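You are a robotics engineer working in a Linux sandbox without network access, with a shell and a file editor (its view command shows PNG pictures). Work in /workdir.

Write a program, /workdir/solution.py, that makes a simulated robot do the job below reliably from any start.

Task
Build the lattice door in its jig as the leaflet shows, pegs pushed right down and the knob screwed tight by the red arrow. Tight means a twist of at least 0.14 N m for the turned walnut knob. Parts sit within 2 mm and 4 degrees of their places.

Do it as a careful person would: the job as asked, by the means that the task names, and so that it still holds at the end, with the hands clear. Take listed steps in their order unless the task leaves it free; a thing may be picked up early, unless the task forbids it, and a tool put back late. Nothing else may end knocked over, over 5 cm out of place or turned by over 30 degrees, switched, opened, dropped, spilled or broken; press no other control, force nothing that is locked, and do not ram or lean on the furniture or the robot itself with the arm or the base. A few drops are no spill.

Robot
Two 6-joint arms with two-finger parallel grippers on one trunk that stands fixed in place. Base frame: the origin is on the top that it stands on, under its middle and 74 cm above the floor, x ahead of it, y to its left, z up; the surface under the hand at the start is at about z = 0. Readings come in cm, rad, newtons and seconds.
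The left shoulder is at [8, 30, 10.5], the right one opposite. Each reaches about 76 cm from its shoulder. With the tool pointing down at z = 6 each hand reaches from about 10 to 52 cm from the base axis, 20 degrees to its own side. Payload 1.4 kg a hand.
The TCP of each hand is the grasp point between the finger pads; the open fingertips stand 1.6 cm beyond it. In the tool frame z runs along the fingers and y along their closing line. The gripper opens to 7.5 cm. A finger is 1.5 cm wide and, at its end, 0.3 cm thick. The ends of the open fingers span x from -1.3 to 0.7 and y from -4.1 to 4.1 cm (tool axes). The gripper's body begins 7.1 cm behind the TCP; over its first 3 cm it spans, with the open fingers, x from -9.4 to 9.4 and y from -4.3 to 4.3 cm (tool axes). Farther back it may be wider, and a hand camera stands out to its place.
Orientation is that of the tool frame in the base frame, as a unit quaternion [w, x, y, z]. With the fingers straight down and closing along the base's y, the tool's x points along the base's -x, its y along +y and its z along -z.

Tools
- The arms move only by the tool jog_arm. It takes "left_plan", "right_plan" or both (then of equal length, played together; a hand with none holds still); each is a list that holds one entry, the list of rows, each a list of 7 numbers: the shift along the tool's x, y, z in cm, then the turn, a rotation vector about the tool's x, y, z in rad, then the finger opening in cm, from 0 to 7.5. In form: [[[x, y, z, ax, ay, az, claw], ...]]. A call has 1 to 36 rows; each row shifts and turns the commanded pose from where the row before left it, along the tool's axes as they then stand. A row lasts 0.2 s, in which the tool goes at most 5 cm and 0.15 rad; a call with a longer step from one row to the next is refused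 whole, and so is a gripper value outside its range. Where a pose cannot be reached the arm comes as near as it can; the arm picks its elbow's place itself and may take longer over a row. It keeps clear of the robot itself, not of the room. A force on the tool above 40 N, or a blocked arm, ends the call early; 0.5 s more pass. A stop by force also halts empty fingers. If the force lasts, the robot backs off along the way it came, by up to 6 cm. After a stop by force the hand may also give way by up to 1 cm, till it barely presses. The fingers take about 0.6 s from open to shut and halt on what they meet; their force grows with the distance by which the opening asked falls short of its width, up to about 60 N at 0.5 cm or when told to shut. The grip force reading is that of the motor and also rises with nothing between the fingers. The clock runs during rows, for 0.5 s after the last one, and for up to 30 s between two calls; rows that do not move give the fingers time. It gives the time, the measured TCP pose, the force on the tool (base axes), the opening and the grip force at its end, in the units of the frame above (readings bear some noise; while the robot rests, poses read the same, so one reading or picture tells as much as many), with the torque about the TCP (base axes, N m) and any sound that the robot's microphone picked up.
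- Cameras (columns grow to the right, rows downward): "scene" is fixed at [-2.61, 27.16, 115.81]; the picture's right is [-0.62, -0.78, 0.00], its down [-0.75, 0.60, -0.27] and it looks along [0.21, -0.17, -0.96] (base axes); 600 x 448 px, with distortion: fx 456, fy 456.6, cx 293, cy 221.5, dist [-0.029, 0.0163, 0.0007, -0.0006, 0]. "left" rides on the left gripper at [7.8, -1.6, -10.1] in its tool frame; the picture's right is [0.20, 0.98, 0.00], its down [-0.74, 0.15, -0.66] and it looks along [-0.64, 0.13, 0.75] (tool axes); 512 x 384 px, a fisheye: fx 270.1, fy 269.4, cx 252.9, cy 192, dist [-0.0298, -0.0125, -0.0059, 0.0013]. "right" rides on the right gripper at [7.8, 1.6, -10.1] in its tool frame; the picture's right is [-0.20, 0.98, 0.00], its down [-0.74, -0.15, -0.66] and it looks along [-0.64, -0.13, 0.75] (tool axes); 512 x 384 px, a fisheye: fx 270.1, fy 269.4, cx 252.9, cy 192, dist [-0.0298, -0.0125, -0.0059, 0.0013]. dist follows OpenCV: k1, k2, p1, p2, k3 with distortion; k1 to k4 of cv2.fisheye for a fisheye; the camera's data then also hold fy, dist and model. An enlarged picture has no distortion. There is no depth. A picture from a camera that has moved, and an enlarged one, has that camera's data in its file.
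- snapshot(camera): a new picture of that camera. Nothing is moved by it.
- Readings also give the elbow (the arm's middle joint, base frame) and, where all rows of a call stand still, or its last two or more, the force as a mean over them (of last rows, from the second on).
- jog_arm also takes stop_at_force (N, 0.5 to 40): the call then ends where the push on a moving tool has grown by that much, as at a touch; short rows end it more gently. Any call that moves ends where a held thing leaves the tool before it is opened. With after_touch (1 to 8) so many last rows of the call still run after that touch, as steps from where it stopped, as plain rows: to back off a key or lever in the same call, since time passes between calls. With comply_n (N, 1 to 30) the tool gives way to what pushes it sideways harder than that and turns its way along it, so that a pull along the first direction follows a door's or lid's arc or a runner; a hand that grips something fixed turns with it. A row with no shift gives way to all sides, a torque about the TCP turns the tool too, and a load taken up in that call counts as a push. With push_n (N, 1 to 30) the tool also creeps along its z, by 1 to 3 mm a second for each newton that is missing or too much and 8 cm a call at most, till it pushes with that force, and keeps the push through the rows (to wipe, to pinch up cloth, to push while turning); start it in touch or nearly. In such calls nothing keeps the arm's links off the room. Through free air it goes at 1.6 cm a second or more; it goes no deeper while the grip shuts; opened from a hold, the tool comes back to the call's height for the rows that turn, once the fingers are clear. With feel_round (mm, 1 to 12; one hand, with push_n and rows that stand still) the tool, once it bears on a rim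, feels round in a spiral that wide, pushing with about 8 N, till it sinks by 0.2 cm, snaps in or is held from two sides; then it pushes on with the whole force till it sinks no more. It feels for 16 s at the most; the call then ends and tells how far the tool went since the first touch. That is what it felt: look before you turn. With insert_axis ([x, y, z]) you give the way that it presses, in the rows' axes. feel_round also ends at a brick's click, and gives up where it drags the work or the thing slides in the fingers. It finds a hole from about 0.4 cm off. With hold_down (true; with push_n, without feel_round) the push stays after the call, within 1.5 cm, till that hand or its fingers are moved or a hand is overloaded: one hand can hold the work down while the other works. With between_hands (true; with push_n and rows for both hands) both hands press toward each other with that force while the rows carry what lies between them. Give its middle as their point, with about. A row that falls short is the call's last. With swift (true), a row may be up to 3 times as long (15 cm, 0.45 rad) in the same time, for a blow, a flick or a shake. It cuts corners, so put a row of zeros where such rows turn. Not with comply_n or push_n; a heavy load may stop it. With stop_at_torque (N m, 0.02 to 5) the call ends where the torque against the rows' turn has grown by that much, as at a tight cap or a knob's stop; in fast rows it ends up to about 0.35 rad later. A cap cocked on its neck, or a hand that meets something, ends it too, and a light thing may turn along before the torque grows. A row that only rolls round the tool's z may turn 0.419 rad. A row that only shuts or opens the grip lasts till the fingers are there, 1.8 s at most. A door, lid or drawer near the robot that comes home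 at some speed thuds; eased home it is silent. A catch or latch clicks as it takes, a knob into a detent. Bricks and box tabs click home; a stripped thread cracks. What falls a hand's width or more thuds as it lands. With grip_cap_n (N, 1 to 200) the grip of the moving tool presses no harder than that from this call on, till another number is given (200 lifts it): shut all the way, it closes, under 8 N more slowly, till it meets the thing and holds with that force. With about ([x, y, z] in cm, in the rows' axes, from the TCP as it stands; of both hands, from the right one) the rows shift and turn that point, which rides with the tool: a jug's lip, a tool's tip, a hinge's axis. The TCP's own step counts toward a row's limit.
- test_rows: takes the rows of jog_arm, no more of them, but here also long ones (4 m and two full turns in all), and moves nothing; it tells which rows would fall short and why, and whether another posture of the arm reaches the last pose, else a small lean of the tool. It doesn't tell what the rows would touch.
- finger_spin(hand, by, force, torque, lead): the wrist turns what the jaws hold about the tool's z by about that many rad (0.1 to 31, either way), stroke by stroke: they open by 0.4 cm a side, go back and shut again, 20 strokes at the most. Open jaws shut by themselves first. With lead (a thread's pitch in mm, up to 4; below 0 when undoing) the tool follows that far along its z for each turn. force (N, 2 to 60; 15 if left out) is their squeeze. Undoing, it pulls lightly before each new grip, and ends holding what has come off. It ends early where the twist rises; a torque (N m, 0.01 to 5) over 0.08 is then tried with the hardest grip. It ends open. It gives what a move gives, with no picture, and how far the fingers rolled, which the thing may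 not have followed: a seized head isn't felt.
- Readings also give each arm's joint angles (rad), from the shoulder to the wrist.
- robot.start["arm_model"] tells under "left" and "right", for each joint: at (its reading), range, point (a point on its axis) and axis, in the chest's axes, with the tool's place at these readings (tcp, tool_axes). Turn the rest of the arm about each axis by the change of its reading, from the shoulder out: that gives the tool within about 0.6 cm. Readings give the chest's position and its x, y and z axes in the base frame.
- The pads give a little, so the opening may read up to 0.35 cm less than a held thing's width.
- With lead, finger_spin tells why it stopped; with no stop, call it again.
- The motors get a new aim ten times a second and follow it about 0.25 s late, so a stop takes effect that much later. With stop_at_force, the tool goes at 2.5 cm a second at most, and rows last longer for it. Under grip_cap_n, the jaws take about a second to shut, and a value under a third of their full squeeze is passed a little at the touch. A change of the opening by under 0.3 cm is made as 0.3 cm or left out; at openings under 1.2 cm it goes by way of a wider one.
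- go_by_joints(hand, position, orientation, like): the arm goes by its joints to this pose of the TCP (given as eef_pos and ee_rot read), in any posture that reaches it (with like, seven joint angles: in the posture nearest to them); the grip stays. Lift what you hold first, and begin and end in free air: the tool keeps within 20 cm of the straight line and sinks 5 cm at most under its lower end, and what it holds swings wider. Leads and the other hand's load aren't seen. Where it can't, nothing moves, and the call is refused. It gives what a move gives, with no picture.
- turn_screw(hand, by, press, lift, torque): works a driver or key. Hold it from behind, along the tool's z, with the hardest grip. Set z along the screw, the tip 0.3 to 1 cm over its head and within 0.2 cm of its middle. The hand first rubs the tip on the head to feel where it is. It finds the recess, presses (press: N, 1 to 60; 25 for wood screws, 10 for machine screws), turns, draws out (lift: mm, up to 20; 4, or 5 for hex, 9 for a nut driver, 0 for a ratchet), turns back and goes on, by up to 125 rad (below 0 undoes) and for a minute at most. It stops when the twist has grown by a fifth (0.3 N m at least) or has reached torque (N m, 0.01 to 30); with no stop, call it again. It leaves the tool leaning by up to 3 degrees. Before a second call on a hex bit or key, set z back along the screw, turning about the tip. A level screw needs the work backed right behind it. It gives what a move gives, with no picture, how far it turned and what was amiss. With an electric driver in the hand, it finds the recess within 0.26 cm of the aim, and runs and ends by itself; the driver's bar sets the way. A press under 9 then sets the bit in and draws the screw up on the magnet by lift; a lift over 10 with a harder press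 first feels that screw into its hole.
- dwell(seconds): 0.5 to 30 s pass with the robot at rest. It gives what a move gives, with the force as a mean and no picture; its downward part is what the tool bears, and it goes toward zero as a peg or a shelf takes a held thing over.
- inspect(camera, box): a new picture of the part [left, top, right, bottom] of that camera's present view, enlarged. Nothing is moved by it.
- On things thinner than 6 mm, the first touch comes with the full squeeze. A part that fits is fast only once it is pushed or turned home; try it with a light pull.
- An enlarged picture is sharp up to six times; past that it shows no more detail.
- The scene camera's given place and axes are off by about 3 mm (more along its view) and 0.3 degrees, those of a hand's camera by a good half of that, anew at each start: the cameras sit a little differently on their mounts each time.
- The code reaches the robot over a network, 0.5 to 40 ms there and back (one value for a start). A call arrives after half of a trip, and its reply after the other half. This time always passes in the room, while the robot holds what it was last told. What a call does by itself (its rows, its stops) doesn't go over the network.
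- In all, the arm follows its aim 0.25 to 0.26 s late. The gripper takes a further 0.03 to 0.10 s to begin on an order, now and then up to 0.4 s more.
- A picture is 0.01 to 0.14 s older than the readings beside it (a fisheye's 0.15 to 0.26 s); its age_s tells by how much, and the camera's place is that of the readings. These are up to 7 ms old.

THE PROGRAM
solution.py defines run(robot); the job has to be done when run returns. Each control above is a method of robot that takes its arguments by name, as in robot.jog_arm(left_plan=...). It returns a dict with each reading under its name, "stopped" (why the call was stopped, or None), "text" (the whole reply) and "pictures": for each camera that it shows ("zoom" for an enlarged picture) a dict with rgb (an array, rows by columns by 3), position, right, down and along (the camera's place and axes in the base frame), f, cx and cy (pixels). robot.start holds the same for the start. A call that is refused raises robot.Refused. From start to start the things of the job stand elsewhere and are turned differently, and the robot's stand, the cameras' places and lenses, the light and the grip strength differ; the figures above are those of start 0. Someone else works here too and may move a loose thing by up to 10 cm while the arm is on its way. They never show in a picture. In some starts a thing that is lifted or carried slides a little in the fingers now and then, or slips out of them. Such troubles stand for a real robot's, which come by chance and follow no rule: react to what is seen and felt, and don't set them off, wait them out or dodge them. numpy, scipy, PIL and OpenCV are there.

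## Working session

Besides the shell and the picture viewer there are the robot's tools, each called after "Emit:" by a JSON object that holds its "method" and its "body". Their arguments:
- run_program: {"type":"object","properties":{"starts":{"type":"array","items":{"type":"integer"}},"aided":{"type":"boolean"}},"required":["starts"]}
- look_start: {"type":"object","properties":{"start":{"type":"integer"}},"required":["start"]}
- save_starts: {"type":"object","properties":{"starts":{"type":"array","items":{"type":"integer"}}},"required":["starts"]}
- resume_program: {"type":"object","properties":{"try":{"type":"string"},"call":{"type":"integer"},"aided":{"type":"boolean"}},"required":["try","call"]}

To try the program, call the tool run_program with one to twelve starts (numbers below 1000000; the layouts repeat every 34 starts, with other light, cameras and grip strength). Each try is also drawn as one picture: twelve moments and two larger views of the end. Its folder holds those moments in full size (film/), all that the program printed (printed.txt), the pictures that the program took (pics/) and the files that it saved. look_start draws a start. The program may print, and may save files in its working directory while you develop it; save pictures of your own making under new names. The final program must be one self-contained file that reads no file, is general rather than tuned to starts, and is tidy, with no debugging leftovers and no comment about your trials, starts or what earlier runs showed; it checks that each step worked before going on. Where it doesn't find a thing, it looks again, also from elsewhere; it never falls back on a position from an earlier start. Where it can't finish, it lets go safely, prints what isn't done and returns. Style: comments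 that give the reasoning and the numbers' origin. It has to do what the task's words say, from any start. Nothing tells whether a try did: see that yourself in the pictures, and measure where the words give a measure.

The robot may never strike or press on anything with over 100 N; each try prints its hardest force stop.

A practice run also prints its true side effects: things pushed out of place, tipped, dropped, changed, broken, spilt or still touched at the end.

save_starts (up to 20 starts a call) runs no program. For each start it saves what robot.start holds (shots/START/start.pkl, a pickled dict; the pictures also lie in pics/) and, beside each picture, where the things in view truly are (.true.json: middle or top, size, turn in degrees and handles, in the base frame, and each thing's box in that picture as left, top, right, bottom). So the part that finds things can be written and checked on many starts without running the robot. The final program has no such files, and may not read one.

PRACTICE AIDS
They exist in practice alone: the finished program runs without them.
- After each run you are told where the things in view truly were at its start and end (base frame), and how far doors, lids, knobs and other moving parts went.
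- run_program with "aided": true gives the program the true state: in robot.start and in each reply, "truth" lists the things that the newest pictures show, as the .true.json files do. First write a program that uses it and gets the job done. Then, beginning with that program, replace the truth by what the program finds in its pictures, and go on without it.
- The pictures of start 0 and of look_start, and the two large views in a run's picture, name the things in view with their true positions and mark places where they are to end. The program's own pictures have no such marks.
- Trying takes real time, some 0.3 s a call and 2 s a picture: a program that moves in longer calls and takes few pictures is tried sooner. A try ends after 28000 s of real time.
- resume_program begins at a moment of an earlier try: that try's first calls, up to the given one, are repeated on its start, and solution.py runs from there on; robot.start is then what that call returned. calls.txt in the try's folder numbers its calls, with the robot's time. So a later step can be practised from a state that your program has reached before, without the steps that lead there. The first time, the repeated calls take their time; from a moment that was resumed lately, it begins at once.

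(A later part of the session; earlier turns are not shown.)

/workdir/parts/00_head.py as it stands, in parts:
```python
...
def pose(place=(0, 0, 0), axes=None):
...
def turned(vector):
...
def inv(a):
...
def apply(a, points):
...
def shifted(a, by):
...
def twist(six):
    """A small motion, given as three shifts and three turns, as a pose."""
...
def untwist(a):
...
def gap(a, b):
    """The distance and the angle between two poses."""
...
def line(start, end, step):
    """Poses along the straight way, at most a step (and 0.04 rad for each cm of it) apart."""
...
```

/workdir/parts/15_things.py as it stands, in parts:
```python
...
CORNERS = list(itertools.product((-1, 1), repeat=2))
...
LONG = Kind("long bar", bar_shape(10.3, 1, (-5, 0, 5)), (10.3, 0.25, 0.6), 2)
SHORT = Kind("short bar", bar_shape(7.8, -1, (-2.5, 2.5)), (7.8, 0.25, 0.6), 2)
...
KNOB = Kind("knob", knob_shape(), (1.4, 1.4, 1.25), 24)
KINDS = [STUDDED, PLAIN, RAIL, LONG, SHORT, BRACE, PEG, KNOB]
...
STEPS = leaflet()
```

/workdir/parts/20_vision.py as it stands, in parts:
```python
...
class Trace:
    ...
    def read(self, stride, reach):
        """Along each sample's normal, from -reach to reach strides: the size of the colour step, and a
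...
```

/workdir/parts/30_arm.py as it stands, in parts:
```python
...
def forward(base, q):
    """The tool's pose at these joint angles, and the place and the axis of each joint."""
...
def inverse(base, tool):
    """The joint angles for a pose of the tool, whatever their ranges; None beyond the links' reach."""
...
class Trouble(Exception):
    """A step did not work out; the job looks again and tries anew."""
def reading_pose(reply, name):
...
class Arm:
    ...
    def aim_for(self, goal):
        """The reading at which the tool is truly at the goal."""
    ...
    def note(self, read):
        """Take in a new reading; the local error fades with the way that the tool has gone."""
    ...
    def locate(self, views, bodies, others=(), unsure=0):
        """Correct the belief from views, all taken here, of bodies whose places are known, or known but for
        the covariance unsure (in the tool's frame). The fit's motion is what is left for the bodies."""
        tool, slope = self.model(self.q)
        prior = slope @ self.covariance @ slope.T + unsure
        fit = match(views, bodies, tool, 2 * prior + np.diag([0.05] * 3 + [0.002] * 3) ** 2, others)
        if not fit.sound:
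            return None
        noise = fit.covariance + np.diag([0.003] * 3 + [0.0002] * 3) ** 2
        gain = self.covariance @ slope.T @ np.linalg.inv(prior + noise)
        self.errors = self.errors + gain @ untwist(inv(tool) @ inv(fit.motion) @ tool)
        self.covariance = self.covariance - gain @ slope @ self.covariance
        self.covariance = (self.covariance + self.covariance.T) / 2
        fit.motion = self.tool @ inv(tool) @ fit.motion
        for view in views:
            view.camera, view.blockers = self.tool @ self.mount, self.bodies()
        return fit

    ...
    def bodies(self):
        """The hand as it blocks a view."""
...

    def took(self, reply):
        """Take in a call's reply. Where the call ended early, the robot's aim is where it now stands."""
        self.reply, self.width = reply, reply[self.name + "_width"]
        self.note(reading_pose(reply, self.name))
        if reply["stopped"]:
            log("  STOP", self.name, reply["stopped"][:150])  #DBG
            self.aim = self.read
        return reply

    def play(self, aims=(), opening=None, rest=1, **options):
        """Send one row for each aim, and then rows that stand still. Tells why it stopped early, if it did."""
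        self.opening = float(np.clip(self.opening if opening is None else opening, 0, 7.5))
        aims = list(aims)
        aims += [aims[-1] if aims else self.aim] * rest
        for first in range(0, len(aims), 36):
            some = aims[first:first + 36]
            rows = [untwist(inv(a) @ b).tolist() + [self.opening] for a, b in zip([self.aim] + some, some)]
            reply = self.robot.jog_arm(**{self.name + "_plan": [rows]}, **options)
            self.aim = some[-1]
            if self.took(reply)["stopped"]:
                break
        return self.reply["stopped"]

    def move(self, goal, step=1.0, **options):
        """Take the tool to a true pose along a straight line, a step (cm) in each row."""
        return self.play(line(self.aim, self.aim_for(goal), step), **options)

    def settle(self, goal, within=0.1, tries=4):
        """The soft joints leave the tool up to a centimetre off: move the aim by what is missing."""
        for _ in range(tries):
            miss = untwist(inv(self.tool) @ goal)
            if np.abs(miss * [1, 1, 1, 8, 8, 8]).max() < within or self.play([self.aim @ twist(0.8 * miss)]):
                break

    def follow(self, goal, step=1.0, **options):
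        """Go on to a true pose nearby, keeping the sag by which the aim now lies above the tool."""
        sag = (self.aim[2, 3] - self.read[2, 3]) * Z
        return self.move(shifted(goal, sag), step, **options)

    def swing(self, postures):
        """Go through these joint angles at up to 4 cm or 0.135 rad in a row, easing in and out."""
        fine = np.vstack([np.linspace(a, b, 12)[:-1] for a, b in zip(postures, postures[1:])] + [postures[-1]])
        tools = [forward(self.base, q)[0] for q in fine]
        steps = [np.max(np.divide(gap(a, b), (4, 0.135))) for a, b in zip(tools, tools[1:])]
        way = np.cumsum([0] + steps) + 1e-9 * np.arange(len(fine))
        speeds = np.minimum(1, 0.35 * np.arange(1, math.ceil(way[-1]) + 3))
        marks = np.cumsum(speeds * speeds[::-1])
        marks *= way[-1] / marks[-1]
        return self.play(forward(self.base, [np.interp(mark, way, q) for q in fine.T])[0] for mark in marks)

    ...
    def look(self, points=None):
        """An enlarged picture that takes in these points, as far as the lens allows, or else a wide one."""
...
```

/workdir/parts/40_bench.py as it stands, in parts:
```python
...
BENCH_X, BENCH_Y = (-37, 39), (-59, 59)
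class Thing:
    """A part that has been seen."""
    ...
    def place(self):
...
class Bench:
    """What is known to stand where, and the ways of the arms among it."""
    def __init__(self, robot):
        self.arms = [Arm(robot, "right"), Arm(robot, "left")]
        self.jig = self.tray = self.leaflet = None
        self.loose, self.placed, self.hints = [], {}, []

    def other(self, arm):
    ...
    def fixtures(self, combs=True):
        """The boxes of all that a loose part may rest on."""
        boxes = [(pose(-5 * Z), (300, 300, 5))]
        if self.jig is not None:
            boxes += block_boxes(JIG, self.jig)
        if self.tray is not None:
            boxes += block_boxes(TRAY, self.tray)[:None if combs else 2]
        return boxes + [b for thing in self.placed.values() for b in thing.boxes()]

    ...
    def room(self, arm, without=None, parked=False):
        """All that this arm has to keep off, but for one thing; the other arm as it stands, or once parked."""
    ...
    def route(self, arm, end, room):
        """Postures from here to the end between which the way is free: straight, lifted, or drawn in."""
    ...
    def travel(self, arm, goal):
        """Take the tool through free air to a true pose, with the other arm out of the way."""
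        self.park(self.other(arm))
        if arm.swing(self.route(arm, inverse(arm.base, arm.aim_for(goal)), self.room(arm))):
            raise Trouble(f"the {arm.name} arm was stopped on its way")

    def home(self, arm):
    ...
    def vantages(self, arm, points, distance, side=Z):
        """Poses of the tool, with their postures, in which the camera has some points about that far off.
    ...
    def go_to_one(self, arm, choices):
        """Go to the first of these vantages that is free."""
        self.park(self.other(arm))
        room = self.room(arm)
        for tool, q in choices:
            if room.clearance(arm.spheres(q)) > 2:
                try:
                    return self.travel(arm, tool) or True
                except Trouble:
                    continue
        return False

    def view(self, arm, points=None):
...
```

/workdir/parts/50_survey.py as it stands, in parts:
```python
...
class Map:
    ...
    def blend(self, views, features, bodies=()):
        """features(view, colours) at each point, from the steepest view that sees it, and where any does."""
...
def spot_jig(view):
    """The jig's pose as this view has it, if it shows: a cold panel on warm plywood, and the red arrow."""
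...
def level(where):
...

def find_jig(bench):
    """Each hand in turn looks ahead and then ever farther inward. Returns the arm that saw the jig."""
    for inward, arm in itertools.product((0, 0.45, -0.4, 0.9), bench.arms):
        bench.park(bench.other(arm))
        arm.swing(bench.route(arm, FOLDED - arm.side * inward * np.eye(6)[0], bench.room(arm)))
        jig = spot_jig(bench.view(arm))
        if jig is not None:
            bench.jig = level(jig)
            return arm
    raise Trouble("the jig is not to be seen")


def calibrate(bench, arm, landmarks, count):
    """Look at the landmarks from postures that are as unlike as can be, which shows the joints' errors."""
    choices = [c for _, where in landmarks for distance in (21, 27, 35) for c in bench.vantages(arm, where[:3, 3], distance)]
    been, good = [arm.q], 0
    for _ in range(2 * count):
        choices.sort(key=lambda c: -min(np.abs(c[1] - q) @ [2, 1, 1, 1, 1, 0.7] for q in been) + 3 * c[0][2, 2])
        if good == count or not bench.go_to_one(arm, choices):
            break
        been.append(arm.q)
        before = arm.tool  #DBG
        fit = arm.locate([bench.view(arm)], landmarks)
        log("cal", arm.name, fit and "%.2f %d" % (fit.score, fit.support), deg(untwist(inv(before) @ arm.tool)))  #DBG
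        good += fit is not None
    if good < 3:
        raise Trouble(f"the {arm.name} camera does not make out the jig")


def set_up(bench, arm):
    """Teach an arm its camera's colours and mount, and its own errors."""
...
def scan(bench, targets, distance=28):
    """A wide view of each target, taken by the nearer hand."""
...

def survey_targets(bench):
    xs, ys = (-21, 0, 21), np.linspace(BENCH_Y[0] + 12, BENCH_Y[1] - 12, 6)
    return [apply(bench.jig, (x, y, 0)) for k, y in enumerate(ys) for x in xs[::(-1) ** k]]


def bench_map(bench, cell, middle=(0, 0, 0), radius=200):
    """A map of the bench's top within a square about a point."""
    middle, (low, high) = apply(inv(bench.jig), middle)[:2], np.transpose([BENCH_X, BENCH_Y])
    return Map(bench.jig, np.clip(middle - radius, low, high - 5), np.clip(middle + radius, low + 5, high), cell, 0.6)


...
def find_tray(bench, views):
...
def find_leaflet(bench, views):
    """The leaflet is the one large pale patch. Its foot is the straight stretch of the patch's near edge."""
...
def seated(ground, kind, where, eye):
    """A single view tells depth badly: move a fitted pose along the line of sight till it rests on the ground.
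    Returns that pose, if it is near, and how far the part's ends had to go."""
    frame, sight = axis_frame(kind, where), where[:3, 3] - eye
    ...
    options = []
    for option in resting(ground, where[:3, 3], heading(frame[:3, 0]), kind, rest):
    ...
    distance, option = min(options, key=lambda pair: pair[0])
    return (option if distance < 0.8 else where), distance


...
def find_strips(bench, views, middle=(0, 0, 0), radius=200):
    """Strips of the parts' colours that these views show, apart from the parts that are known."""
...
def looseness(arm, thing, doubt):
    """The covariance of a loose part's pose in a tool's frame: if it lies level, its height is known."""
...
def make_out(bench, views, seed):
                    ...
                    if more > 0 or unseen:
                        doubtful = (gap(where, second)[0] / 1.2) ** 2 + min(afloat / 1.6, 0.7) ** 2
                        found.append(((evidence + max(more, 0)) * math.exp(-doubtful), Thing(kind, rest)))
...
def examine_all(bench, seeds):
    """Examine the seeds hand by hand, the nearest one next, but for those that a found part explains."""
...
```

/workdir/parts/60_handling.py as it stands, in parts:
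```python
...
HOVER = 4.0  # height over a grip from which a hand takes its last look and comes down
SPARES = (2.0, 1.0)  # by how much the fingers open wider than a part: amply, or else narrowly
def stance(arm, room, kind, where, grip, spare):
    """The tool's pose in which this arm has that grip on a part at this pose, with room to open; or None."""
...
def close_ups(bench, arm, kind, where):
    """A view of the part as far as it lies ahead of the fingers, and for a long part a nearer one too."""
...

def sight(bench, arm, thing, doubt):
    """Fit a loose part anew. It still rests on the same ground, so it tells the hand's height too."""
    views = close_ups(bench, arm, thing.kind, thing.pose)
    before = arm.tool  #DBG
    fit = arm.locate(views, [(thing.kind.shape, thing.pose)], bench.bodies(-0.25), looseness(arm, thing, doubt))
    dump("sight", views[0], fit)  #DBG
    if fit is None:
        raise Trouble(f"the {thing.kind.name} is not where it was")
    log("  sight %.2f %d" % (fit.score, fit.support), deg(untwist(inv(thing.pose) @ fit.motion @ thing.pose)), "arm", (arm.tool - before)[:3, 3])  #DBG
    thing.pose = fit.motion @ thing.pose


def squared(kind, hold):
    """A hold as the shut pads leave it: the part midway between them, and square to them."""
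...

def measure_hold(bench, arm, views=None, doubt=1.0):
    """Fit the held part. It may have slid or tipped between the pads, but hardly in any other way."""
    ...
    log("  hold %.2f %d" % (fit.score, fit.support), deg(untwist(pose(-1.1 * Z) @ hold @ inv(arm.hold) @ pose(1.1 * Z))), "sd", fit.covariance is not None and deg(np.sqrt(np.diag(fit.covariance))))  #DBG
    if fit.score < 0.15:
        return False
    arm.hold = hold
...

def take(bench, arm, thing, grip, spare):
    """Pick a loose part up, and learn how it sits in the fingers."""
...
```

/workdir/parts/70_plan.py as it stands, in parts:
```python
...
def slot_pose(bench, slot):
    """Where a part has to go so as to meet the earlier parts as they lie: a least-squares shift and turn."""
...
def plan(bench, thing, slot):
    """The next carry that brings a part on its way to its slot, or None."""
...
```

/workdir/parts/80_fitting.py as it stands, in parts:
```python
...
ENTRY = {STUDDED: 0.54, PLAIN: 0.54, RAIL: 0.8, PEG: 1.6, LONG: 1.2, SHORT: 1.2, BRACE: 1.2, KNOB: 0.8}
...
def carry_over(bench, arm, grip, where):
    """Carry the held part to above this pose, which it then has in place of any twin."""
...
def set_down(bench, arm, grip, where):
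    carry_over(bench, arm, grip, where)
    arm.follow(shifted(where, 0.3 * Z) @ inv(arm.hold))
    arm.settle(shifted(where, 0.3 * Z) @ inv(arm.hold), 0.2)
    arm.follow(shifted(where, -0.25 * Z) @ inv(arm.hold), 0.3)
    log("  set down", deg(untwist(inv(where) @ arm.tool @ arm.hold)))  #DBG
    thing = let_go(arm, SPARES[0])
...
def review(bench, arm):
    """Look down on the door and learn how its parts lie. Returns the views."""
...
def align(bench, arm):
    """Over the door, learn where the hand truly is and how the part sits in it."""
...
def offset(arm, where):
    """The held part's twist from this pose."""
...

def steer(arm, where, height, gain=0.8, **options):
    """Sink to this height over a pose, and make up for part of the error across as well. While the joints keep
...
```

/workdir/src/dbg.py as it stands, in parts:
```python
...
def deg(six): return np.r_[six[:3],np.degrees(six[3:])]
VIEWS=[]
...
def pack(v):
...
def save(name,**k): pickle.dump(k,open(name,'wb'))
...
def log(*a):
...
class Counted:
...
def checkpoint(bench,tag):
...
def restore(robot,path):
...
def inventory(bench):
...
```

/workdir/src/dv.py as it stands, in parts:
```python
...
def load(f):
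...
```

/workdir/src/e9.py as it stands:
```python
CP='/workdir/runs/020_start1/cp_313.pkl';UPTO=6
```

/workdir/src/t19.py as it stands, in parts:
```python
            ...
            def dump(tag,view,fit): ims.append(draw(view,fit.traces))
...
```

View /workdir/tmp/a.png

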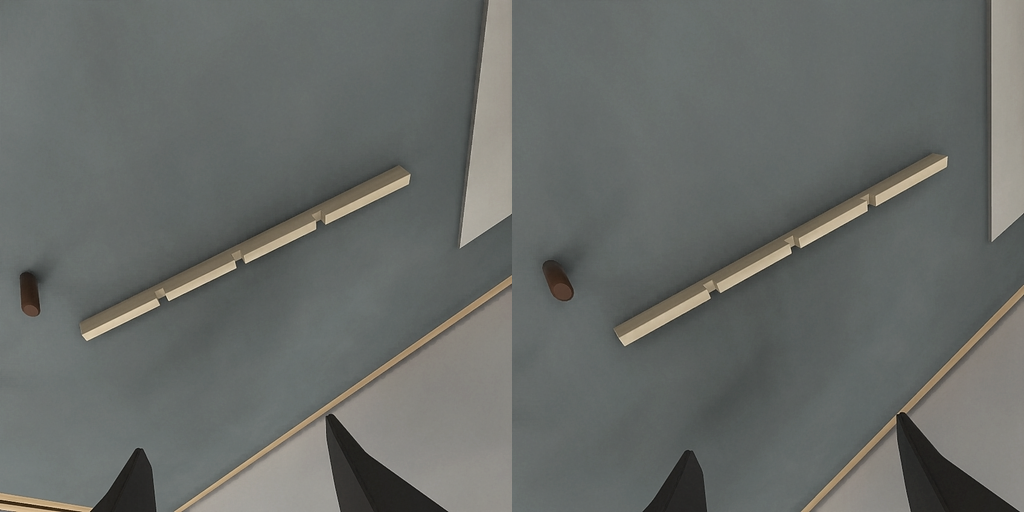

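```bash
cd /workdir && python3 - <<'E'
p='parts/50_survey.py';s=open(p).read()
s=s.replace("return (option if distance < 0.8 else where), distance","return (option if distance < 1.1 else where), distance")
s=s.replace("doubtful = (gap(where, second)[0] / 1.2) ** 2 + min(afloat / 1.6, 0.7) ** 2","doubtful = (gap(where, second)[0] / 1.2) ** 2 + np.clip((afloat - 0.5) / 1.4, 0, 0.7) ** 2")
a=s.index('def find_jig(');b=s.index('def calibrate(')
s=s[:a]+'''def find_jig(bench):
    """Look down on the middle of the arms' reach, from side to side. Returns the arm that saw the jig."""
    for distance, y in itertools.product((36, 30), (12, -12, 24, -24, 2, -2)):
        arm, area = bench.arms[y > 0], [(31 + 11 * a, y + 13 * b, 1) for a, b in CORNERS]
        jig = spot_jig(bench.view(arm)) if bench.go_to_one(arm, bench.vantages(arm, area, distance)) else None
        if jig is not None:
            bench.jig = level(jig)
            return arm
    raise Trouble("the jig is not to be seen")


'''+s[b:]
a=s.index('def survey_targets(');b=s.index('def bench_map(')
s=s[:a]+s[b:]
s=s.rstrip()+'''


def survey(bench):
    """Look over the whole bench, each time from other places, and examine all that is not known yet."""
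    shift = (0, 1, -1)[bench.surveys % 3]
    bench.surveys += 1
    xs, ys = np.add((-22, 0, 21), -5 * abs(shift)), np.linspace(BENCH_Y[0] + 12, BENCH_Y[1] - 12, 6) + 6 * shift
    views = scan(bench, [apply(bench.jig, (x, y, 0)) for k, y in enumerate(ys) for x in xs[::(-1) ** k]])
    if bench.tray is None:
        find_tray(bench, views)
    if bench.leaflet is None:
        find_leaflet(bench, views)
    examine_all(bench, find_strips(bench, views))
    inventory(bench)  #DBG
    bench.scan = [v.number for v in views]  #DBG


def look_round(bench, place):
    """Find what lies unknown within 18 cm of a place."""
    examine_all(bench, find_strips(bench, scan(bench, [place * [1, 1, 0]]), place, 18))
    inventory(bench)  #DBG


'''
open(p,'w').write(s)
p='parts/40_bench.py';s=open(p).read()
s=s.replace('''        self.loose, self.placed, self.hints = [], {}, []''','''        self.loose, self.placed = [], {}
        self.hints, self.surveys = [], 0  # places that need another look, and how often all was looked over''')
s=s.replace('''        if self.jig is not None:
            boxes += [(self.jig @ pose((BENCH_X[1]''','''        if self.jig is None:
            boxes += [(pose(100 * X), (50, 300, 35)), (pose(89 * Y), (300, 50, 300))]  # keep near the middle
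        else:
            boxes += [(self.jig @ pose((BENCH_X[1]''')
open(p,'w').write(s)

p='parts/60_handling.py';s=open(p).read()
a=s.index('def sight(');b=s.index('def squared(')
s=s[:a]+'''def sight(bench, arm, thing, doubt):
    """Fit a loose part anew. It still rests on the same ground, so it tells the hand's height too."""
    views = close_ups(bench, arm, thing.kind, thing.pose)
    before = arm.tool  #DBG
    fit = arm.locate(views, [(thing.kind.shape, thing.pose)], bench.bodies(-0.25), looseness(arm, thing, doubt))
    dump("sight", views[0], fit)  #DBG
    if fit is None:
        raise Trouble(f"the {thing.kind.name} is not where it was")
    log("  sight %.2f %d" % (fit.score, fit.support), deg(untwist(inv(thing.pose) @ fit.motion @ thing.pose)), "arm", (arm.tool - before)[:3, 3])  #DBG
    thing.pose = fit.motion @ thing.pose


'''+s[b:]
a=s.index('def take(')
s=s[:a]+'''def close_on(bench, arm, thing, grip, grasp, up=Z):
    """From the hover, come down on a part till the tool has the pose grasp in the part's frame, and shut."""
    sight(bench, arm, thing, 0.4)
    arm.steer(shifted(thing.pose @ grasp, 1.7 * up))
    sight(bench, arm, thing, 0.1)
    for height in (0.6, 0):
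        arm.steer(shifted(thing.pose @ grasp, height * up))
    if gap(arm.tool, thing.pose @ grasp)[0] > 0.5:
        raise Trouble(f"the fingers met something beside the {thing.kind.name}")
    arm.settle(thing.pose @ grasp, 0.08, 3)
    log("  grasp miss", deg(untwist(inv(thing.pose @ grasp) @ arm.tool)), "sag", (arm.aim - arm.read)[:3, 3], arm.reply[arm.name + "_wrist_force"])  #DBG
    hold = squared(thing.kind, inv(arm.tool) @ thing.pose)
    arm.play(opening=0, rest=2)
    log("  width", arm.width, grip.width, arm.reply[arm.name + "_finger_force"])  #DBG
    # The pads give, so the opening reads a little under the part's width.
    if not max(0.15, grip.width - 0.4) < arm.width < grip.width + 0.1:
        arm.play(opening=grip.width + SPARES[-1], rest=2)
        raise Trouble(f"the fingers did not get the {thing.kind.name} squarely")
    arm.load, arm.hold = thing.kind, hold


def take(bench, arm, thing, grip, spare):
    """Pick a loose part up, and learn how it sits in the fingers. If that fails, its place needs a look."""
    tool = stance(arm, bench.room(arm, thing, parked=True), thing.kind, thing.pose, grip, spare)
    arm.opening = grip.width + spare
    bench.travel(arm, shifted(tool, HOVER * Z))
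    bench.loose.remove(thing)
    bench.hints.append(thing.place)
    close_on(bench, arm, thing, grip, inv(thing.pose) @ tool)
    arm.move(shifted(arm.tool, (HOVER + 0.5) * Z))
    if not (measure_hold(bench, arm) or measure_hold(bench, arm, doubt=3)):
        raise Trouble(f"the {thing.kind.name} is not to be seen in the fingers")
    bench.hints.pop()


def let_go(arm, spare=1.0, up=Z):
    """Open the fingers and draw them out. Returns the part as it was left."""
    thing = Thing(arm.load, arm.tool @ arm.hold)
    arm.load = arm.hold = None
    arm.play(opening=arm.width + spare + 0.1, rest=2)
    arm.move(shifted(arm.tool, (HOVER + 0.5) * up))
    return thing


'''
s=s.replace("    if fit.score < 0.15:\n        return False","    if not fit.sound:\n        return False")
open(p,'w').write(s)

p='parts/30_arm.py';s=open(p).read()
a=s.index('    def took(');b=s.index('    def swing(')
s=s[:a]+'''    def took(self, reply):
        """Take in a call's reply. Where the call ended early, the robot's aim is where it now stands."""
        self.reply, self.width = reply, reply[self.name + "_width"]
        self.note(reading_pose(reply, self.name))
        if reply["stopped"]:
            log("  STOP", self.name, reply["stopped"][:200])  #DBG
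            self.aim = self.read
        return reply

    def play(self, aims=(), opening=None, rest=1, **options):
        """Send one row for each aim, and then rows that stand still."""
        self.opening = float(np.clip(self.opening if opening is None else opening, 0, 7.5))
        aims = list(aims)
        aims += [aims[-1] if aims else self.aim] * rest
        for first in range(0, len(aims), 36):
            some = aims[first:first + 36]
            rows = [untwist(inv(a) @ b).tolist() + [self.opening] for a, b in zip([self.aim] + some, some)]
            reply = self.robot.jog_arm(**{self.name + "_plan": [rows]}, **options)
            self.aim = some[-1]
            if self.took(reply)["stopped"]:
                raise Trouble(f"the {self.name} arm was stopped: {reply['stopped']}")
        if self.load and self.width < 0.15:
            raise Trouble(f"the {self.load.name} has slipped out")

    def move(self, goal, step=1.0):
        """Take the tool to a true pose along a straight line, a step (cm) in each row."""
        self.play(line(self.aim, self.aim_for(goal), step))

    def steer(self, goal, step=0.5):
        """Move the aim by what the tool lacks of a true pose nearby. Friction leaves the tool some millimetres
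        behind its aim, but by the same amount as long as the joints keep turning the same way."""
        self.play(line(self.aim, self.aim @ inv(self.tool) @ goal, step))

    def settle(self, goal, within, tries):
        for _ in range(tries):
            if np.abs(untwist(inv(self.tool) @ goal) * [1, 1, 1, 8, 8, 8]).max() > within:
                self.steer(blend(self.tool, goal, 0.8))

'''+s[b:]
s=s.replace("        return self.play(forward(self.base, [np.interp","        self.play(forward(self.base, [np.interp")
open(p,'w').write(s)

p='parts/40_bench.py';s=open(p).read()
s=s.replace('''        if arm.swing(self.route(arm, inverse(arm.base, arm.aim_for(goal)), self.room(arm))):
            raise Trouble(f"the {arm.name} arm was stopped on its way")
''','''        arm.swing(self.route(arm, inverse(arm.base, arm.aim_for(goal)), self.room(arm)))
''')
s=s.replace('''                try:
                    return self.travel(arm, tool) or True
                except Trouble:
                    continue
''','''                try:
                    postures = self.route(arm, inverse(arm.base, arm.aim_for(tool)), room)
                except Trouble:
                    continue
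                arm.swing(postures)
                return True
''')
open(p,'w').write(s)

p='parts/80_fitting.py';s=open(p).read()
s=s.replace('''    arm.follow(shifted(where, 0.3 * Z) @ inv(arm.hold))
    arm.settle(shifted(where, 0.3 * Z) @ inv(arm.hold), 0.2)
    arm.follow(shifted(where, -0.25 * Z) @ inv(arm.hold), 0.3)
''','''    for height in (1.5, 0.4, -0.2):
        arm.steer(shifted(where, height * Z) @ inv(arm.hold))
''')
a=s.index('def steer(');s=s[:a]+'''def sink(arm, where, height, gain=0.8):
    """Sink to this height over a pose, and make up for a share of the error across as well."""
    left = (1 - gain) * offset(arm, where)
    left[2] = height
    arm.steer(where @ twist(left) @ inv(arm.hold), 0.4)


def insert(bench, arm, slot, grip):
    kind, where = slot.kind, slot_pose(bench, slot)
    entry = ENTRY[kind]
    carry_over(bench, arm, grip, where)
    align(bench, arm)
    for peck in range(PECKS.get(kind, 1)):
        if peck:
            arm.move(shifted(where, (entry + 2.2) * Z) @ inv(arm.hold))
        for height in (1.5, 0.9):
            sink(arm, where, entry + height, 1)
        align(bench, arm)
        trail = []
        for height in (0.6, 0.35, 0.15):
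            sink(arm, where, entry + height)
            trail.append(np.round(10 * offset(arm, where)[:2], 1))
        log("  above", *trail, deg(offset(arm, where)))  #DBG
        band = arm.aim[2, 3] - arm.read[2, 3]
        sink(arm, where, entry - 0.4)
        log("  enter", deg(offset(arm, where)), band, arm.reply[arm.name + "_wrist_force"])  #DBG
        centre = arm.aim
        for attempt in range(1, 12 if peck == PECKS.get(kind, 1) - 1 else 6):
            height = offset(arm, where)[2]
            if height < 0.12:
                break
            inside = height < entry - 0.25
            centre = shifted(centre, (arm.read[2, 3] + band - (0.8 if inside else 0.4) - centre[2, 3]) * Z)
            aims = line(arm.aim, centre, 0.2)
            size = 0.04 * attempt + 0.06
            phases = np.arange(1, 31) * 2 * math.pi / 30
            aims += [shifted(centre, size * (where[:3, 1] * math.sin(3 * a) + where[:3, 0] * math.sin(2 * a))) for a in phases[:30 * (attempt > 1 or not inside)]]
            arm.play(aims)
            log("  try", attempt, deg(offset(arm, where)), arm.reply[arm.name + "_wrist_force"])  #DBG
    for view in close_ups(bench, arm, kind, arm.tool @ arm.hold): dump("in", view)  #DBG
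    if kind is KNOB:
        for _ in range(4):
            reply = arm.took(arm.robot.finger_spin(hand=arm.name, by=31, force=15, torque=0.2, lead=1))
            log(reply["text"])
    thing = let_go(arm)
    thing.pose = where
    bench.placed[slot] = thing
    review(bench, arm)


'''
open(p,'w').write(s)
E
cat > parts/90_job.py <<'E'
# ------------------------------------------------------------------------------------------------- the job

def lacking(bench):
    """How many parts of each kind are still to be found (below 0: too many were made out)."""
    open_slots = [slot.kind for step in STEPS for slot in step if slot not in bench.placed]
    return {kind: open_slots.count(kind) - sum(thing.kind is kind for thing in bench.loose) for kind in KINDS}


def advance(bench, slots):
    """Make the best carry toward one of these slots."""
    slot = slots[0]
    options = [(plan(bench, thing, slot), thing) for thing in bench.loose if thing.kind is slot.kind]
    options = [option for option in options if option[0]]
    if not options:
        bench.loose = [thing for thing in bench.loose if thing.kind is not slot.kind]
        survey(bench)
        raise Trouble(f"no {slot.kind.name} was to be had")
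    carry, thing = min(options, key=lambda option: option[0].cost)
    log(slot.kind.name, carry.arm.name, "cost %.1f" % carry.cost, thing.place, None if carry.target is None else carry.target[:3, 3])  #DBG
    take(bench, carry.arm, thing, carry.grip, carry.spare)
    if carry.target is None:
        insert(bench, carry.arm, slot, carry.grip)
    else:
        set_down(bench, carry.arm, carry.grip, carry.target)


def recover(bench):
    for arm in bench.arms:
        if arm.load and arm.width < 0.15:
            bench.hints.append(arm.tool[:3, 3])
            arm.load = arm.hold = None
        if arm.tool[2, 3] < 8:
            arm.move(shifted(arm.tool, (8.5 - arm.tool[2, 3]) * Z))
    while bench.hints:
        look_round(bench, bench.hints.pop())


E
cat > src/e10.py <<'E'
def run(robot):
    robot=Counted(robot)
    if CP:
        bench=restore(robot,CP);bench.surveys=1
        for t in bench.loose:
            if t.kind in (LONG,SHORT) and t.pose[2,2]<-.9: t.pose=t.pose@turned(math.pi*X)
    else:
        bench=Bench(robot)
        first=find_jig(bench)
        for arm in (first,bench.other(first)): set_up(bench,arm)
        survey(bench);checkpoint(bench,'surveyed')
        save('scan.pkl',views=[pack(v) for v in VIEWS],scan=bench.scan,jig=bench.jig,tray=bench.tray,leaflet=bench.leaflet)
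    n=0
    for step in STEPS[:UPTO]:
        while slots:=[s for s in step if s not in bench.placed]:
            try: advance(bench,slots)
            except Trouble as t:
                log('TROUBLE',t);n+=1
                if n>5: return
                recover(bench)
E
echo "CP='/workdir/runs/019_start1/cp_162.pkl';UPTO=8;PECKS={PEG:2,LONG:3,SHORT:2,BRACE:2}" > src/e9.py; python3 build.py src/e10.py src/e9.py
```

```text
(no output)
```

Emit:
{"method": "resume_program", "body": {"try": "019_start1", "call": 162}}

```text
start 1: the program crashed; ended at 1273 s after 412 calls; force stops 0; side effects: door stile2 is still touched; picture: runs/022_start1/film.png
truly, at the start (base frame, cm): studded cherry stile middle [33.9, 31.1, 1.2], turned -1.0 degrees; cherry door rail middle [35.8, 44.0, 0.8], turned 176.0 degrees; plain cherry stile middle [34.1, 36.9, 0.8], turned -7.0 degrees; cherry door rail middle [22.6, 57.8, 0.8], turned 65.0 degrees; long lattice bar middle [58.0, -19.5, 0.6], turned -112.0 degrees; long lattice bar middle [14.1, -3.2, 0.6], turned -62.0 degrees; short lattice bar middle [30.2, -39.7, 1.1], turned -82.0 degrees; short lattice bar middle [33.5, -16.5, 1.5], turned 0.0 degrees; short lattice bar middle [44.2, -15.2, 1.5], turned 84.0 degrees; pointed walnut brace middle [29.3, -13.6, 1.5], turned -180.0 degrees; walnut peg middle [33.1, -26.9, 2.3], turned -8.0 degrees; pointed walnut brace middle [28.3, -27.3, 1.5], turned 0.0 degrees; walnut peg middle [35.8, -31.5, 2.3], turned -90.0 degrees; pointed walnut brace middle [35.0, -21.3, 1.5], turned 178.0 degrees; walnut peg middle [50.9, -36.1, 1.4], turned -74.0 degrees; pointed walnut brace middle [18.8, -41.4, 0.6], turned 144.0 degrees
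truly, at the end (base frame, cm): studded cherry stile middle [25.4, 12.1, 2.4], turned -90.0 degrees; cherry door rail middle [33.9, 23.1, 2.3], turned 180.0 degrees; plain cherry stile middle [42.9, 11.9, 2.3], turned 90.0 degrees; cherry door rail middle [30.7, -2.8, 2.1], turned -13.0 degrees; long lattice bar middle [58.0, -19.5, 0.6], turned -112.0 degrees; long lattice bar middle [14.1, -3.2, 0.6], turned -62.0 degrees; short lattice bar middle [30.2, -39.7, 1.1], turned -82.0 degrees; short lattice bar middle [33.5, -16.5, 1.5], turned 0.0 degrees; short lattice bar middle [44.2, -15.2, 1.5], turned 84.0 degrees; pointed walnut brace middle [29.3, -13.6, 1.5], turned -180.0 degrees; walnut peg middle [25.4, 23.1, 2.6], turned 124.0 degrees; pointed walnut brace middle [28.3, -27.3, 1.5], turned 0.0 degrees; pointed walnut brace middle [35.0, -21.3, 1.5], turned 178.0 degrees; walnut peg middle [41.0, 0.7, 2.0], turned -58.0 degrees; pointed walnut brace middle [18.8, -41.4, 0.6], turned 144.0 degrees; walnut peg middle [39.0, -4.6, 1.4], turned -162.0 degrees
Traceback (most recent call last):
  File "solution.py", line 1973, in run
    try: advance(bench,slots)
         ~~~~~~~^^^^^^^^^^^^^
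  File "solution.py", line 1879, in advance
    insert(bench, carry.arm, slot, carry.grip)
    ~~~~~~^^^^^^^^^^^^^^^^^^^^^^^^^^^^^^^^^^^^
  File "solution.py", line 1852, in insert
    thing = let_go(arm)
  File "solution.py", line 1650, in let_go
    arm.move(shifted(arm.tool, (HOVER + 0.5) * up))
    ~~~~~~~~^^^^^^^^^^^^^^^^^^^^^^^^^^^^^^^^^^^^^^^
  File "solution.py", line 857, in move
    self.play(line(self.aim, self.aim_for(goal), step))
                             ~~~~~~~~~~~~^^^^^^
  File "solution.py", line 774, in aim_for
    raise Trouble(f"the {self.name} hand cannot reach its goal")
<run_path>.Trouble: the right hand cannot reach its goal

During handling of the above exception, another exception occurred:

Traceback (most recent call last):
  File "solution.py", line 1977, in run
    recover(bench)
    ~~~~~~~^^^^^^^
  File "solution.py", line 1890, in recover
    arm.move(shifted(arm.tool, (8.5 - arm.tool[2, 3]) * Z))
    ~~~~~~~~^^^^^^^^^^^^^^^^^^^^^^^^^^^^^^^^^^^^^^^^^^^^^^^
  File "solution.py", line 857, in move
    self.play(line(self.aim, self.aim_for(goal), step))
                             ~~~~~~~~~~~~^^^^^^
  File "solution.py", line 774, in aim_for
    raise Trouble(f"the {self.name} hand cannot reach its goal")
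<run_path>.Trouble: the right hand cannot reach its goal
```

```bash
cd /workdir && cat runs/022_start1/log.txt | grep -v "sight\|width\|  hold\|grasp miss\|align" | sed 's/  */ /g' | cut -c1-150
```

```text
 0 studded stile left cost 0.1 [34.123 31.979 0.8 ] None
 16 above [ 0.4 -0.5] [1.4 0.9] [0.3 0.8] [ 0.028 0.076 0.722 -0.077 0.03 -0.014]
 16 enter [ 0.097 0.124 0.193 -0.013 -0.043 -0.016] -0.1555610410759769 [-0.3, 0.1, -0.9]
 17 try 1 [ 0.159 0.159 -0.011 0.146 -0.203 -0.013] [0.3, -2.0, 6.0]
 23 review 0.69 647
 23 refit studded stile 0.65 512 [-0.326 -0.541 -0.251] [0.047 0.02 ]
 23 plain stile left cost 0.1 [34.171 37.861 0.8 ] None
 39 above [-0.2 2.7] [0. 1.3] [-0.5 -1.3] [-0.047 -0.125 0.704 -0.109 0.042 0.158]
 40 enter [-0.018 -0.116 0.592 -0.418 0.196 0.114] -0.1692279815140969 [0.4, 0.2, 2.9]
 43 try 1 [-0.005 -0.116 0.585 -0.735 0.189 0.133] [-0.1, -0.6, 2.2]
 46 try 2 [ 0.005 -0.143 0.587 -0.74 0.192 0.114] [-0.3, 0.4, 1.3]
 49 try 3 [-0.016 -0.194 0.612 -0.759 0.201 -0.057] [-0.7, -0.6, 1.4]
 53 try 4 [-0.06 -0.373 0.622 -0.842 0.446 0.091] [1.0, -1.2, 2.7]
 56 try 5 [ 0.039 -0.371 0.649 -0.845 0.451 0.007] [3.7, -0.9, 2.5]
 59 try 6 [-0.021 -0.394 0.622 -0.845 0.451 -0.028] [0.5, -0.5, 1.6]
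 62 try 7 [-0.06 -0.349 0.614 -0.765 0.534 -0.004] [0.1, -0.4, 0.2]
 66 try 8 [-0.082 -0.439 0.62 -0.999 0.61 -0.012] [1.3, -0.9, 1.1]
 69 try 9 [-0.053 -0.412 0.608 -0.996 0.61 -0.034] [1.9, -1.8, 1.5]
 73 try 10 [-0.137 -0.479 0.617 -1.234 0.847 -0.021] [1.6, -0.8, 1.8]
 76 try 11 [-0.128 -0.459 0.615 -1.232 0.847 -0.023] [1.6, -0.2, 2.0]
 81 review 0.73 375
 81 refit plain stile 0.05 388 [0. 0. 0.] [0.081 0.099]
 82 rail left cost 0.1 [22.241 58.508 0.8 ] None
 99 above [0. 0.9] [ 0.3 -0.2] [-0.2 0.3] [-0.021 0.026 1.027 -0.065 -0.042 -0.136]
 100 enter [-0.019 -0.037 0.456 -0.3 -0.163 -0.136] -0.07448827681211956 [0.5, 0.0, 0.0]
 100 try 1 [ 0.014 -0.054 0.264 -0.524 -0.615 0.098] [-0.7, 0.0, 2.0]
 104 try 2 [-0.005 -0.072 0.203 -0.534 -0.512 -0.022] [-0.4, 0.2, 2.9]
 109 try 3 [-0.015 -0.072 0.193 -0.413 -0.725 0.097] [-0.5, -0.2, 2.6]
 112 try 4 [-0.027 -0.108 0.215 -0.45 -0.426 -0.044] [0.5, 0.0, 2.4]
 116 try 5 [-0.042 -0.101 0.204 -0.54 -0.516 -0.042] [-0.6, 0.2, 3.7]
 120 try 6 [-0.009 -0.075 0.208 -0.44 -0.524 0.058] [-1.4, 0.5, 1.5]
 124 try 7 [-0.011 -0.086 0.2 -0.443 -0.526 -0.048] [-2.5, 2.5, 2.2]
 128 try 8 [ 0.013 -0.035 0.185 -0.425 -0.726 0.171] [-3.0, 1.7, 2.7]
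 132 try 9 [-0.026 -0.061 0.199 -0.545 -0.624 -0.174] [-2.9, 1.6, 1.2]
 136 try 10 [ 0.111 -0.002 0.211 -0.006 -0.872 0.201] [-0.2, 0.4, 1.5]
 141 try 11 [ 0.036 -0.033 0.211 -0.115 -0.759 0.095] [-1.4, 0.4, 3.2]
 146 review 0.80 732
 146 refit plain stile 0.26 789 [-0.261 -2.696 0.614] [0.064 0.034]
 146 refit rail 0.62 393 [-0.422 -2.466 -1.096] [0.084 0.032]
 146 rail left cost 0.1 [35.712 45.011 0.8 ] None
 152 STOP left stopped in row 6 (left hand): the held thing left the tool; the commanded pose is now the measured one
 152 TROUBLE the left arm was stopped: stopped in row 6 (left hand): the held thing left the tool; the commanded pose is now the measured one
 166 id [36.901 44.739 0.6 ] [('rail', '+z', 2449, (1344, 1110, 0.1, np.float64(0.1))), ('rail', '+z', 2446, (1341, 1109, 0.1, np.float64(0.1))), ('ra
 166 round rail [1765 718 723 1586]
 166 [0, 0, 1, 2, 3, 4, 4, 0] bra+z(20,-41,0.6) sho+z(31,-39,1.1) peg+z(37,-31,2.3) bra+z(29,-27,1.5) peg+z(34,-26,2.3) bra+z(36,-21,1.5) sho+z(35,-16
 168 [0, 0, 1, 2, 3, 4, 4, 0] bra+z(20,-41,0.6) sho+z(31,-39,1.1) peg+z(37,-31,2.3) bra+z(29,-27,1.5) peg+z(34,-26,2.3) bra+z(36,-21,1.5) sho+z(35,-16
 169 rail left cost 0.1 [36.761 44.778 0.8 ] None
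 184 above [-0.3 -0.9] [ 0.1 -0.7] [-0. -0.2] [-0.004 -0.021 0.951 -0.089 -0.032 -0.064]
 185 enter [ 0.069 -0.047 0.529 -0.094 -0.029 0.034] -0.050546295051845824 [-1.5, -0.3, 2.1]
 186 try 1 [ 0.05 -0.03 0.361 -0.097 -0.141 0.042] [-0.9, -0.2, 2.9]
 190 try 2 [ 0.054 -0.049 0.283 -0.097 -0.252 0.016] [-0.2, -0.9, 3.7]
 194 try 3 [ 0.082 -0.005 0.256 0.003 0.094 -0.051] [-0.2, 0.3, 5.8]
 199 try 4 [ 0.089 -0.008 0.247 0.005 -0.009 -0.167] [1.0, 0.4, 5.3]
 203 try 5 [ 0.126 -0.062 0.238 0.008 -0.112 -0.118] [-1.1, 0.5, 4.9]
 208 try 6 [ 0.128 -0.038 0.239 0.009 -0.213 -0.205] [1.3, -0.9, 5.7]
 213 try 7 [ 0.12 0.011 0.233 0.103 0.101 -0.166] [1.3, 0.1, 5.9]
 218 try 8 [ 0.098 -0.019 0.197 0.23 -0.209 -0.16 ] [1.5, 0.0, 5.7]
 223 try 9 [ 0.124 -0.006 0.184 0.334 -0.003 -0.268] [-0.4, -0.8, 5.9]
 228 try 10 [ 0.12 0.017 0.165 0.336 -0.109 -0.249] [0.6, -1.0, 7.1]
 233 try 11 [ 0.124 0.027 0.147 0.455 -0.214 -0.283] [0.8, -0.1, 7.2]
 238 review 0.85 674
 238 refit plain stile 0.28 656 [-0.377 -2.584 0.564] [0.073 0.034]
 238 refit rail 0.54 570 [-1.899 -0.753 0.038] [0.088 0.023]
 239 peg right cost 0.0 [ 36.854 -30.937 2.32 ] None
 252 above [-0.6 0.2] [ 0.2 -0.4] [ 0.7 -0.8] [ 0.069 -0.081 1.815 0.279 -0.461 -0.145]
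 253 enter [-0.02 -0.043 1.303 -0.031 -0.029 -0.052] -0.057102733462135014 [-0.4, -0.3, 0.8]
 254 try 1 [ 0.036 0.068 0.611 -0.173 -0.058 -0.053] [0.3, 0.2, 0.1]
 257 try 2 [-0.022 0.085 0.24 0.394 -0.354 0.112] [-0.8, 0.4, 2.2]
 260 try 3 [-0.008 0.08 0.232 0.513 -0.555 0.119] [-1.2, -1.4, 2.8]
 264 try 4 [-0.058 0.096 0.234 0.669 -0.609 0.281] [-0.7, -0.8, 1.7]
 268 try 5 [-0.077 0.085 0.212 0.575 -0.671 0.127] [-0.7, -1.8, 2.6]
 273 above [ 0.5 -0.5] [0.5 0.8] [0.4 0.8] [ 0.036 0.075 1.848 0.22 -0.116 0.106]
 273 enter [ 0.052 0.065 1.826 0.504 -0.372 0.118] -0.4022660451429454 [-0.4, 1.7, 6.4]
 277 try 1 [ 0.1 0.109 1.838 0.365 -0.471 -0.298] [-0.9, -1.7, 2.7]
 281 try 2 [ 0.032 -0.005 1.799 0.576 -0.499 -0.272] [-0.8, -1.4, 2.7]
 286 try 3 [ 0.108 0.05 1.792 0.37 -0.5 -0.276] [-0.4, -0.9, 2.5]
 290 try 4 [ 0.048 -0.006 1.79 0.44 -0.492 -0.272] [-0.7, -0.5, 2.4]
 294 try 5 [ 0.02 -0.108 1.17 -0.078 -0.15 -0.25 ] [-1.3, -1.5, -1.0]
 299 try 6 [-0.038 -0.012 0.199 0.418 -0.354 -0.239] [-0.1, -1.8, 0.7]
 303 try 7 [-0.043 0.014 0.188 0.884 -0.67 -0.325] [-0.1, -1.7, 4.1]
 306 try 8 [-0.052 0.02 0.189 0.94 -0.774 -0.242] [-0.5, -0.5, 4.0]
 309 try 9 [-0.072 0.142 0.18 0.619 -0.577 -0.251] [-2.6, -4.8, 4.1]
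 313 try 10 [ 0.021 0.099 0.2 0.627 -0.592 -0.3 ] [-1.1, -1.5, 3.7]
 317 try 11 [-0.007 0.009 0.209 0.638 -0.736 -0.207] [-0.8, -1.0, 3.0]
 323 review 0.75 317
 323 refit plain stile 0.19 357 [-0.465 -2.501 0.434] [0.057 0.033]
 323 refit rail 0.56 342 [-0.915 -1.316 -0.695] [0.061 0.02 ]
 323 refit rail 0.56 347 [-0.684 -1.308 0.781] [0.068 0.022]
 323 refit peg 0.70 19 [-1.118 -0.315 0. ] [0.107 0.108]
 323 peg right cost 1.5 [ 34.139 -26.356 2.3 ] [18.901 1.474 1.4 ]
 333 set down [-0.013 0.028 0.342 0.08 -0.172 0.125]
 335 peg left cost 0.0 [18.887 1.503 1.4 ] None
 347 above [ 0.8 -0.3] [-0.8 0. ] [-0.1 0.5] [-0.009 0.05 1.756 -0.119 -0.133 -0.165]
 348 enter [ 0.064 0.003 1.625 -0.149 -0.367 -0.211] 0.05314335195622011 [0.5, 0.0, 6.2]
 352 try 1 [ 0.042 0.017 1.631 -0.269 -0.468 -0.367] [-0.6, 0.3, 4.6]
 356 try 2 [ 0.048 0.065 1.619 -0.18 -0.594 -0.174] [-0.2, 0.2, 3.8]
 360 try 3 [ 0.035 0.036 1.618 -0.179 -0.597 -0.224] [-0.4, 1.5, 4.3]
 365 try 4 [ 0.045 0.061 1.618 -0.182 -0.605 0.045] [-0.5, -1.0, 4.9]
 370 try 5 [ 0.044 0.079 1.607 0.024 -0.858 0.16 ] [0.0, 0.6, 4.7]
 375 above [0.4 0.2] [-0.1 -0. ] [ 0.2 -0.2] [ 0.022 -0.022 1.67 0.029 -0.242 0.099]
 376 enter [ 0.055 0.002 1.629 0.13 -0.372 0.097] 0.08185919142522557 [0.0, 0.0, 4.2]
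 381 try 1 [ 0.053 0.058 1.609 0.136 -0.276 -0.004] [0.5, -0.1, 5.1]
 385 try 2 [ 0.046 0.039 1.599 -0.063 -0.154 0.059] [0.1, -0.1, 4.8]
 389 try 3 [ 0.031 0.033 1.598 0.033 -0.265 0.257] [-0.1, -0.4, 6.3]
 394 try 4 [ 0.009 0.061 1.596 -0.103 -0.484 0.179] [-1.2, 0.3, 4.4]
 399 try 5 [-0.115 0.071 1.028 0.174 0.018 0.179] [-1.7, -0.1, -0.4]
 405 try 6 [-0.039 0.089 0.147 -0.051 -0.005 0.055] [0.0, -0.6, -0.2]
 411 try 7 [ 0.019 0.114 -0.005 -0.206 -0.34 0.05 ] [-1.2, -1.1, 6.7]
 417 review 0.83 484
 417 refit plain stile 0.26 395 [-0.451 -2.252 0.413] [0.071 0.031]
 417 refit peg 0.67 35 [-0.864 0.896 -0. ] [0.069 0.128]
 418 peg right cost 0.6 [ 51.664 -27.324 1.4 ] None
 433 above [ 0.5 -0.2] [0.6 1. ] [0.6 0.2] [ 0.058 0.024 1.929 0.058 -0.364 0.245]
 434 enter [ 0.074 -0.002 1.926 0.414 -0.582 0.201] -0.539137409123124 [-0.7, -0.7, 2.1]
 439 try 1 [ 0.101 0.055 1.945 0.425 -0.545 0.203] [-1.1, -2.0, 1.2]
 445 try 2 [ 0.107 0.04 1.941 0.336 -0.665 0.18 ] [-1.5, -1.7, 0.9]
 450 try 3 [ 0.089 0.013 1.94 0.41 -0.595 0.317] [-1.4, -1.0, 0.9]
 455 try 4 [ 0.167 0.006 1.908 0.419 -0.539 0.255] [-3.8, -2.2, 0.3]
 460 try 5 [ 0.053 0.086 1.915 0.411 -0.589 0.209] [-0.9, -1.9, 0.3]
 465 above [-0.5 -0.6] [ 0.8 -0.4] [ 0.9 -0.7] [ 0.093 -0.073 1.954 0.092 -0.173 -0.243]
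 466 enter [ 0.056 -0.032 1.912 0.445 -0.777 -0.003] -0.37915817869900437 [2.8, 2.4, 5.2]
 472 try 1 [ 0.121 0.018 1.928 0.478 -0.842 0.157] [-1.7, -2.0, 1.2]
 477 try 2 [ 0.114 0.035 1.94 0.573 -0.798 0.284] [-1.0, 0.1, 0.6]
 482 try 3 [ 0.127 0.022 1.925 0.587 -0.867 0.288] [-2.4, -0.9, 1.0]
 488 try 4 [ 0.03 0.062 1.905 0.626 -0.976 0.307] [-4.7, -4.3, -1.1]
 493 try 5 [ 0.128 0.107 1.918 0.575 -1.065 0.146] [-2.0, -1.4, 1.2]
 499 try 6 [ 0.195 0.11 1.924 0.638 -0.915 0.204] [-1.7, -1.6, -0.6]
 504 try 7 [ 0.142 0.096 1.921 0.629 -0.957 0.191] [-1.3, -1.6, 0.6]
 510 try 8 [ 0.149 0.104 1.897 0.768 -0.6 0.12 ] [-6.3, -4.5, -1.5]
 516 try 9 [ 0.036 0.164 1.941 0.942 -0.495 0.287] [-2.3, -1.0, 0.6]
 522 try 10 [-0.081 0.03 1.93 0.506 -0.336 0.21 ] [-2.4, -1.2, -0.1]
 528 try 11 [ 0.03 -0.016 1.701 0.093 -0.301 0.468] [-0.8, 0.1, 0.4]
 529 TROUBLE the right hand cannot reach its goal
 530 peg right cost 0.6 [ 51.897 -35.483 1.4 ] None
 543 above [ 2.3 -3.9] [ 2.6 -3.8] [ 2.6 -3.7] [ 0.258 -0.369 1.933 -0.688 -0.546 -0.116]
 544 enter [ 0.304 -0.314 1.72 -0.555 -0.859 -0.204] -0.7719514033324986 [3.7, -2.0, 3.5]
 549 try 1 [ 0.333 -0.298 1.705 -0.425 -1.173 -0.202] [0.5, -3.3, 1.3]
 555 try 2 [ 0.479 -0.049 1.735 0.117 -1.561 -0.099] [0.1, -4.5, 0.0]
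 560 try 3 [-0.459 1.349 1.741 2.7 -0.324 0.85 ] [-0.6, -0.9, 1.3]
 565 try 4 [-0.489 1.369 1.742 2.706 -0.323 0.749] [-0.3, -1.4, 1.5]
 570 try 5 [-0.549 1.476 1.725 2.683 0.077 0.786] [-1.0, -1.7, 0.3]
 578 above [4.1 2.4] [4.7 3.1] [6.1 4.7] [ 0.609 0.473 3.023 1.583 -2.037 -0.139]
 579 enter [ 0.861 0.627 2.77 2.428 -2.883 -0.096] -4.9606010328914625 [-1.0, -0.3, 15.6]
 583 try 1 [-0.513 -0.039 -0.976 -1.078 2.373 0.161] [-0.1, 0.7, 3.3]
 584 TROUBLE the right hand cannot reach its goal
```

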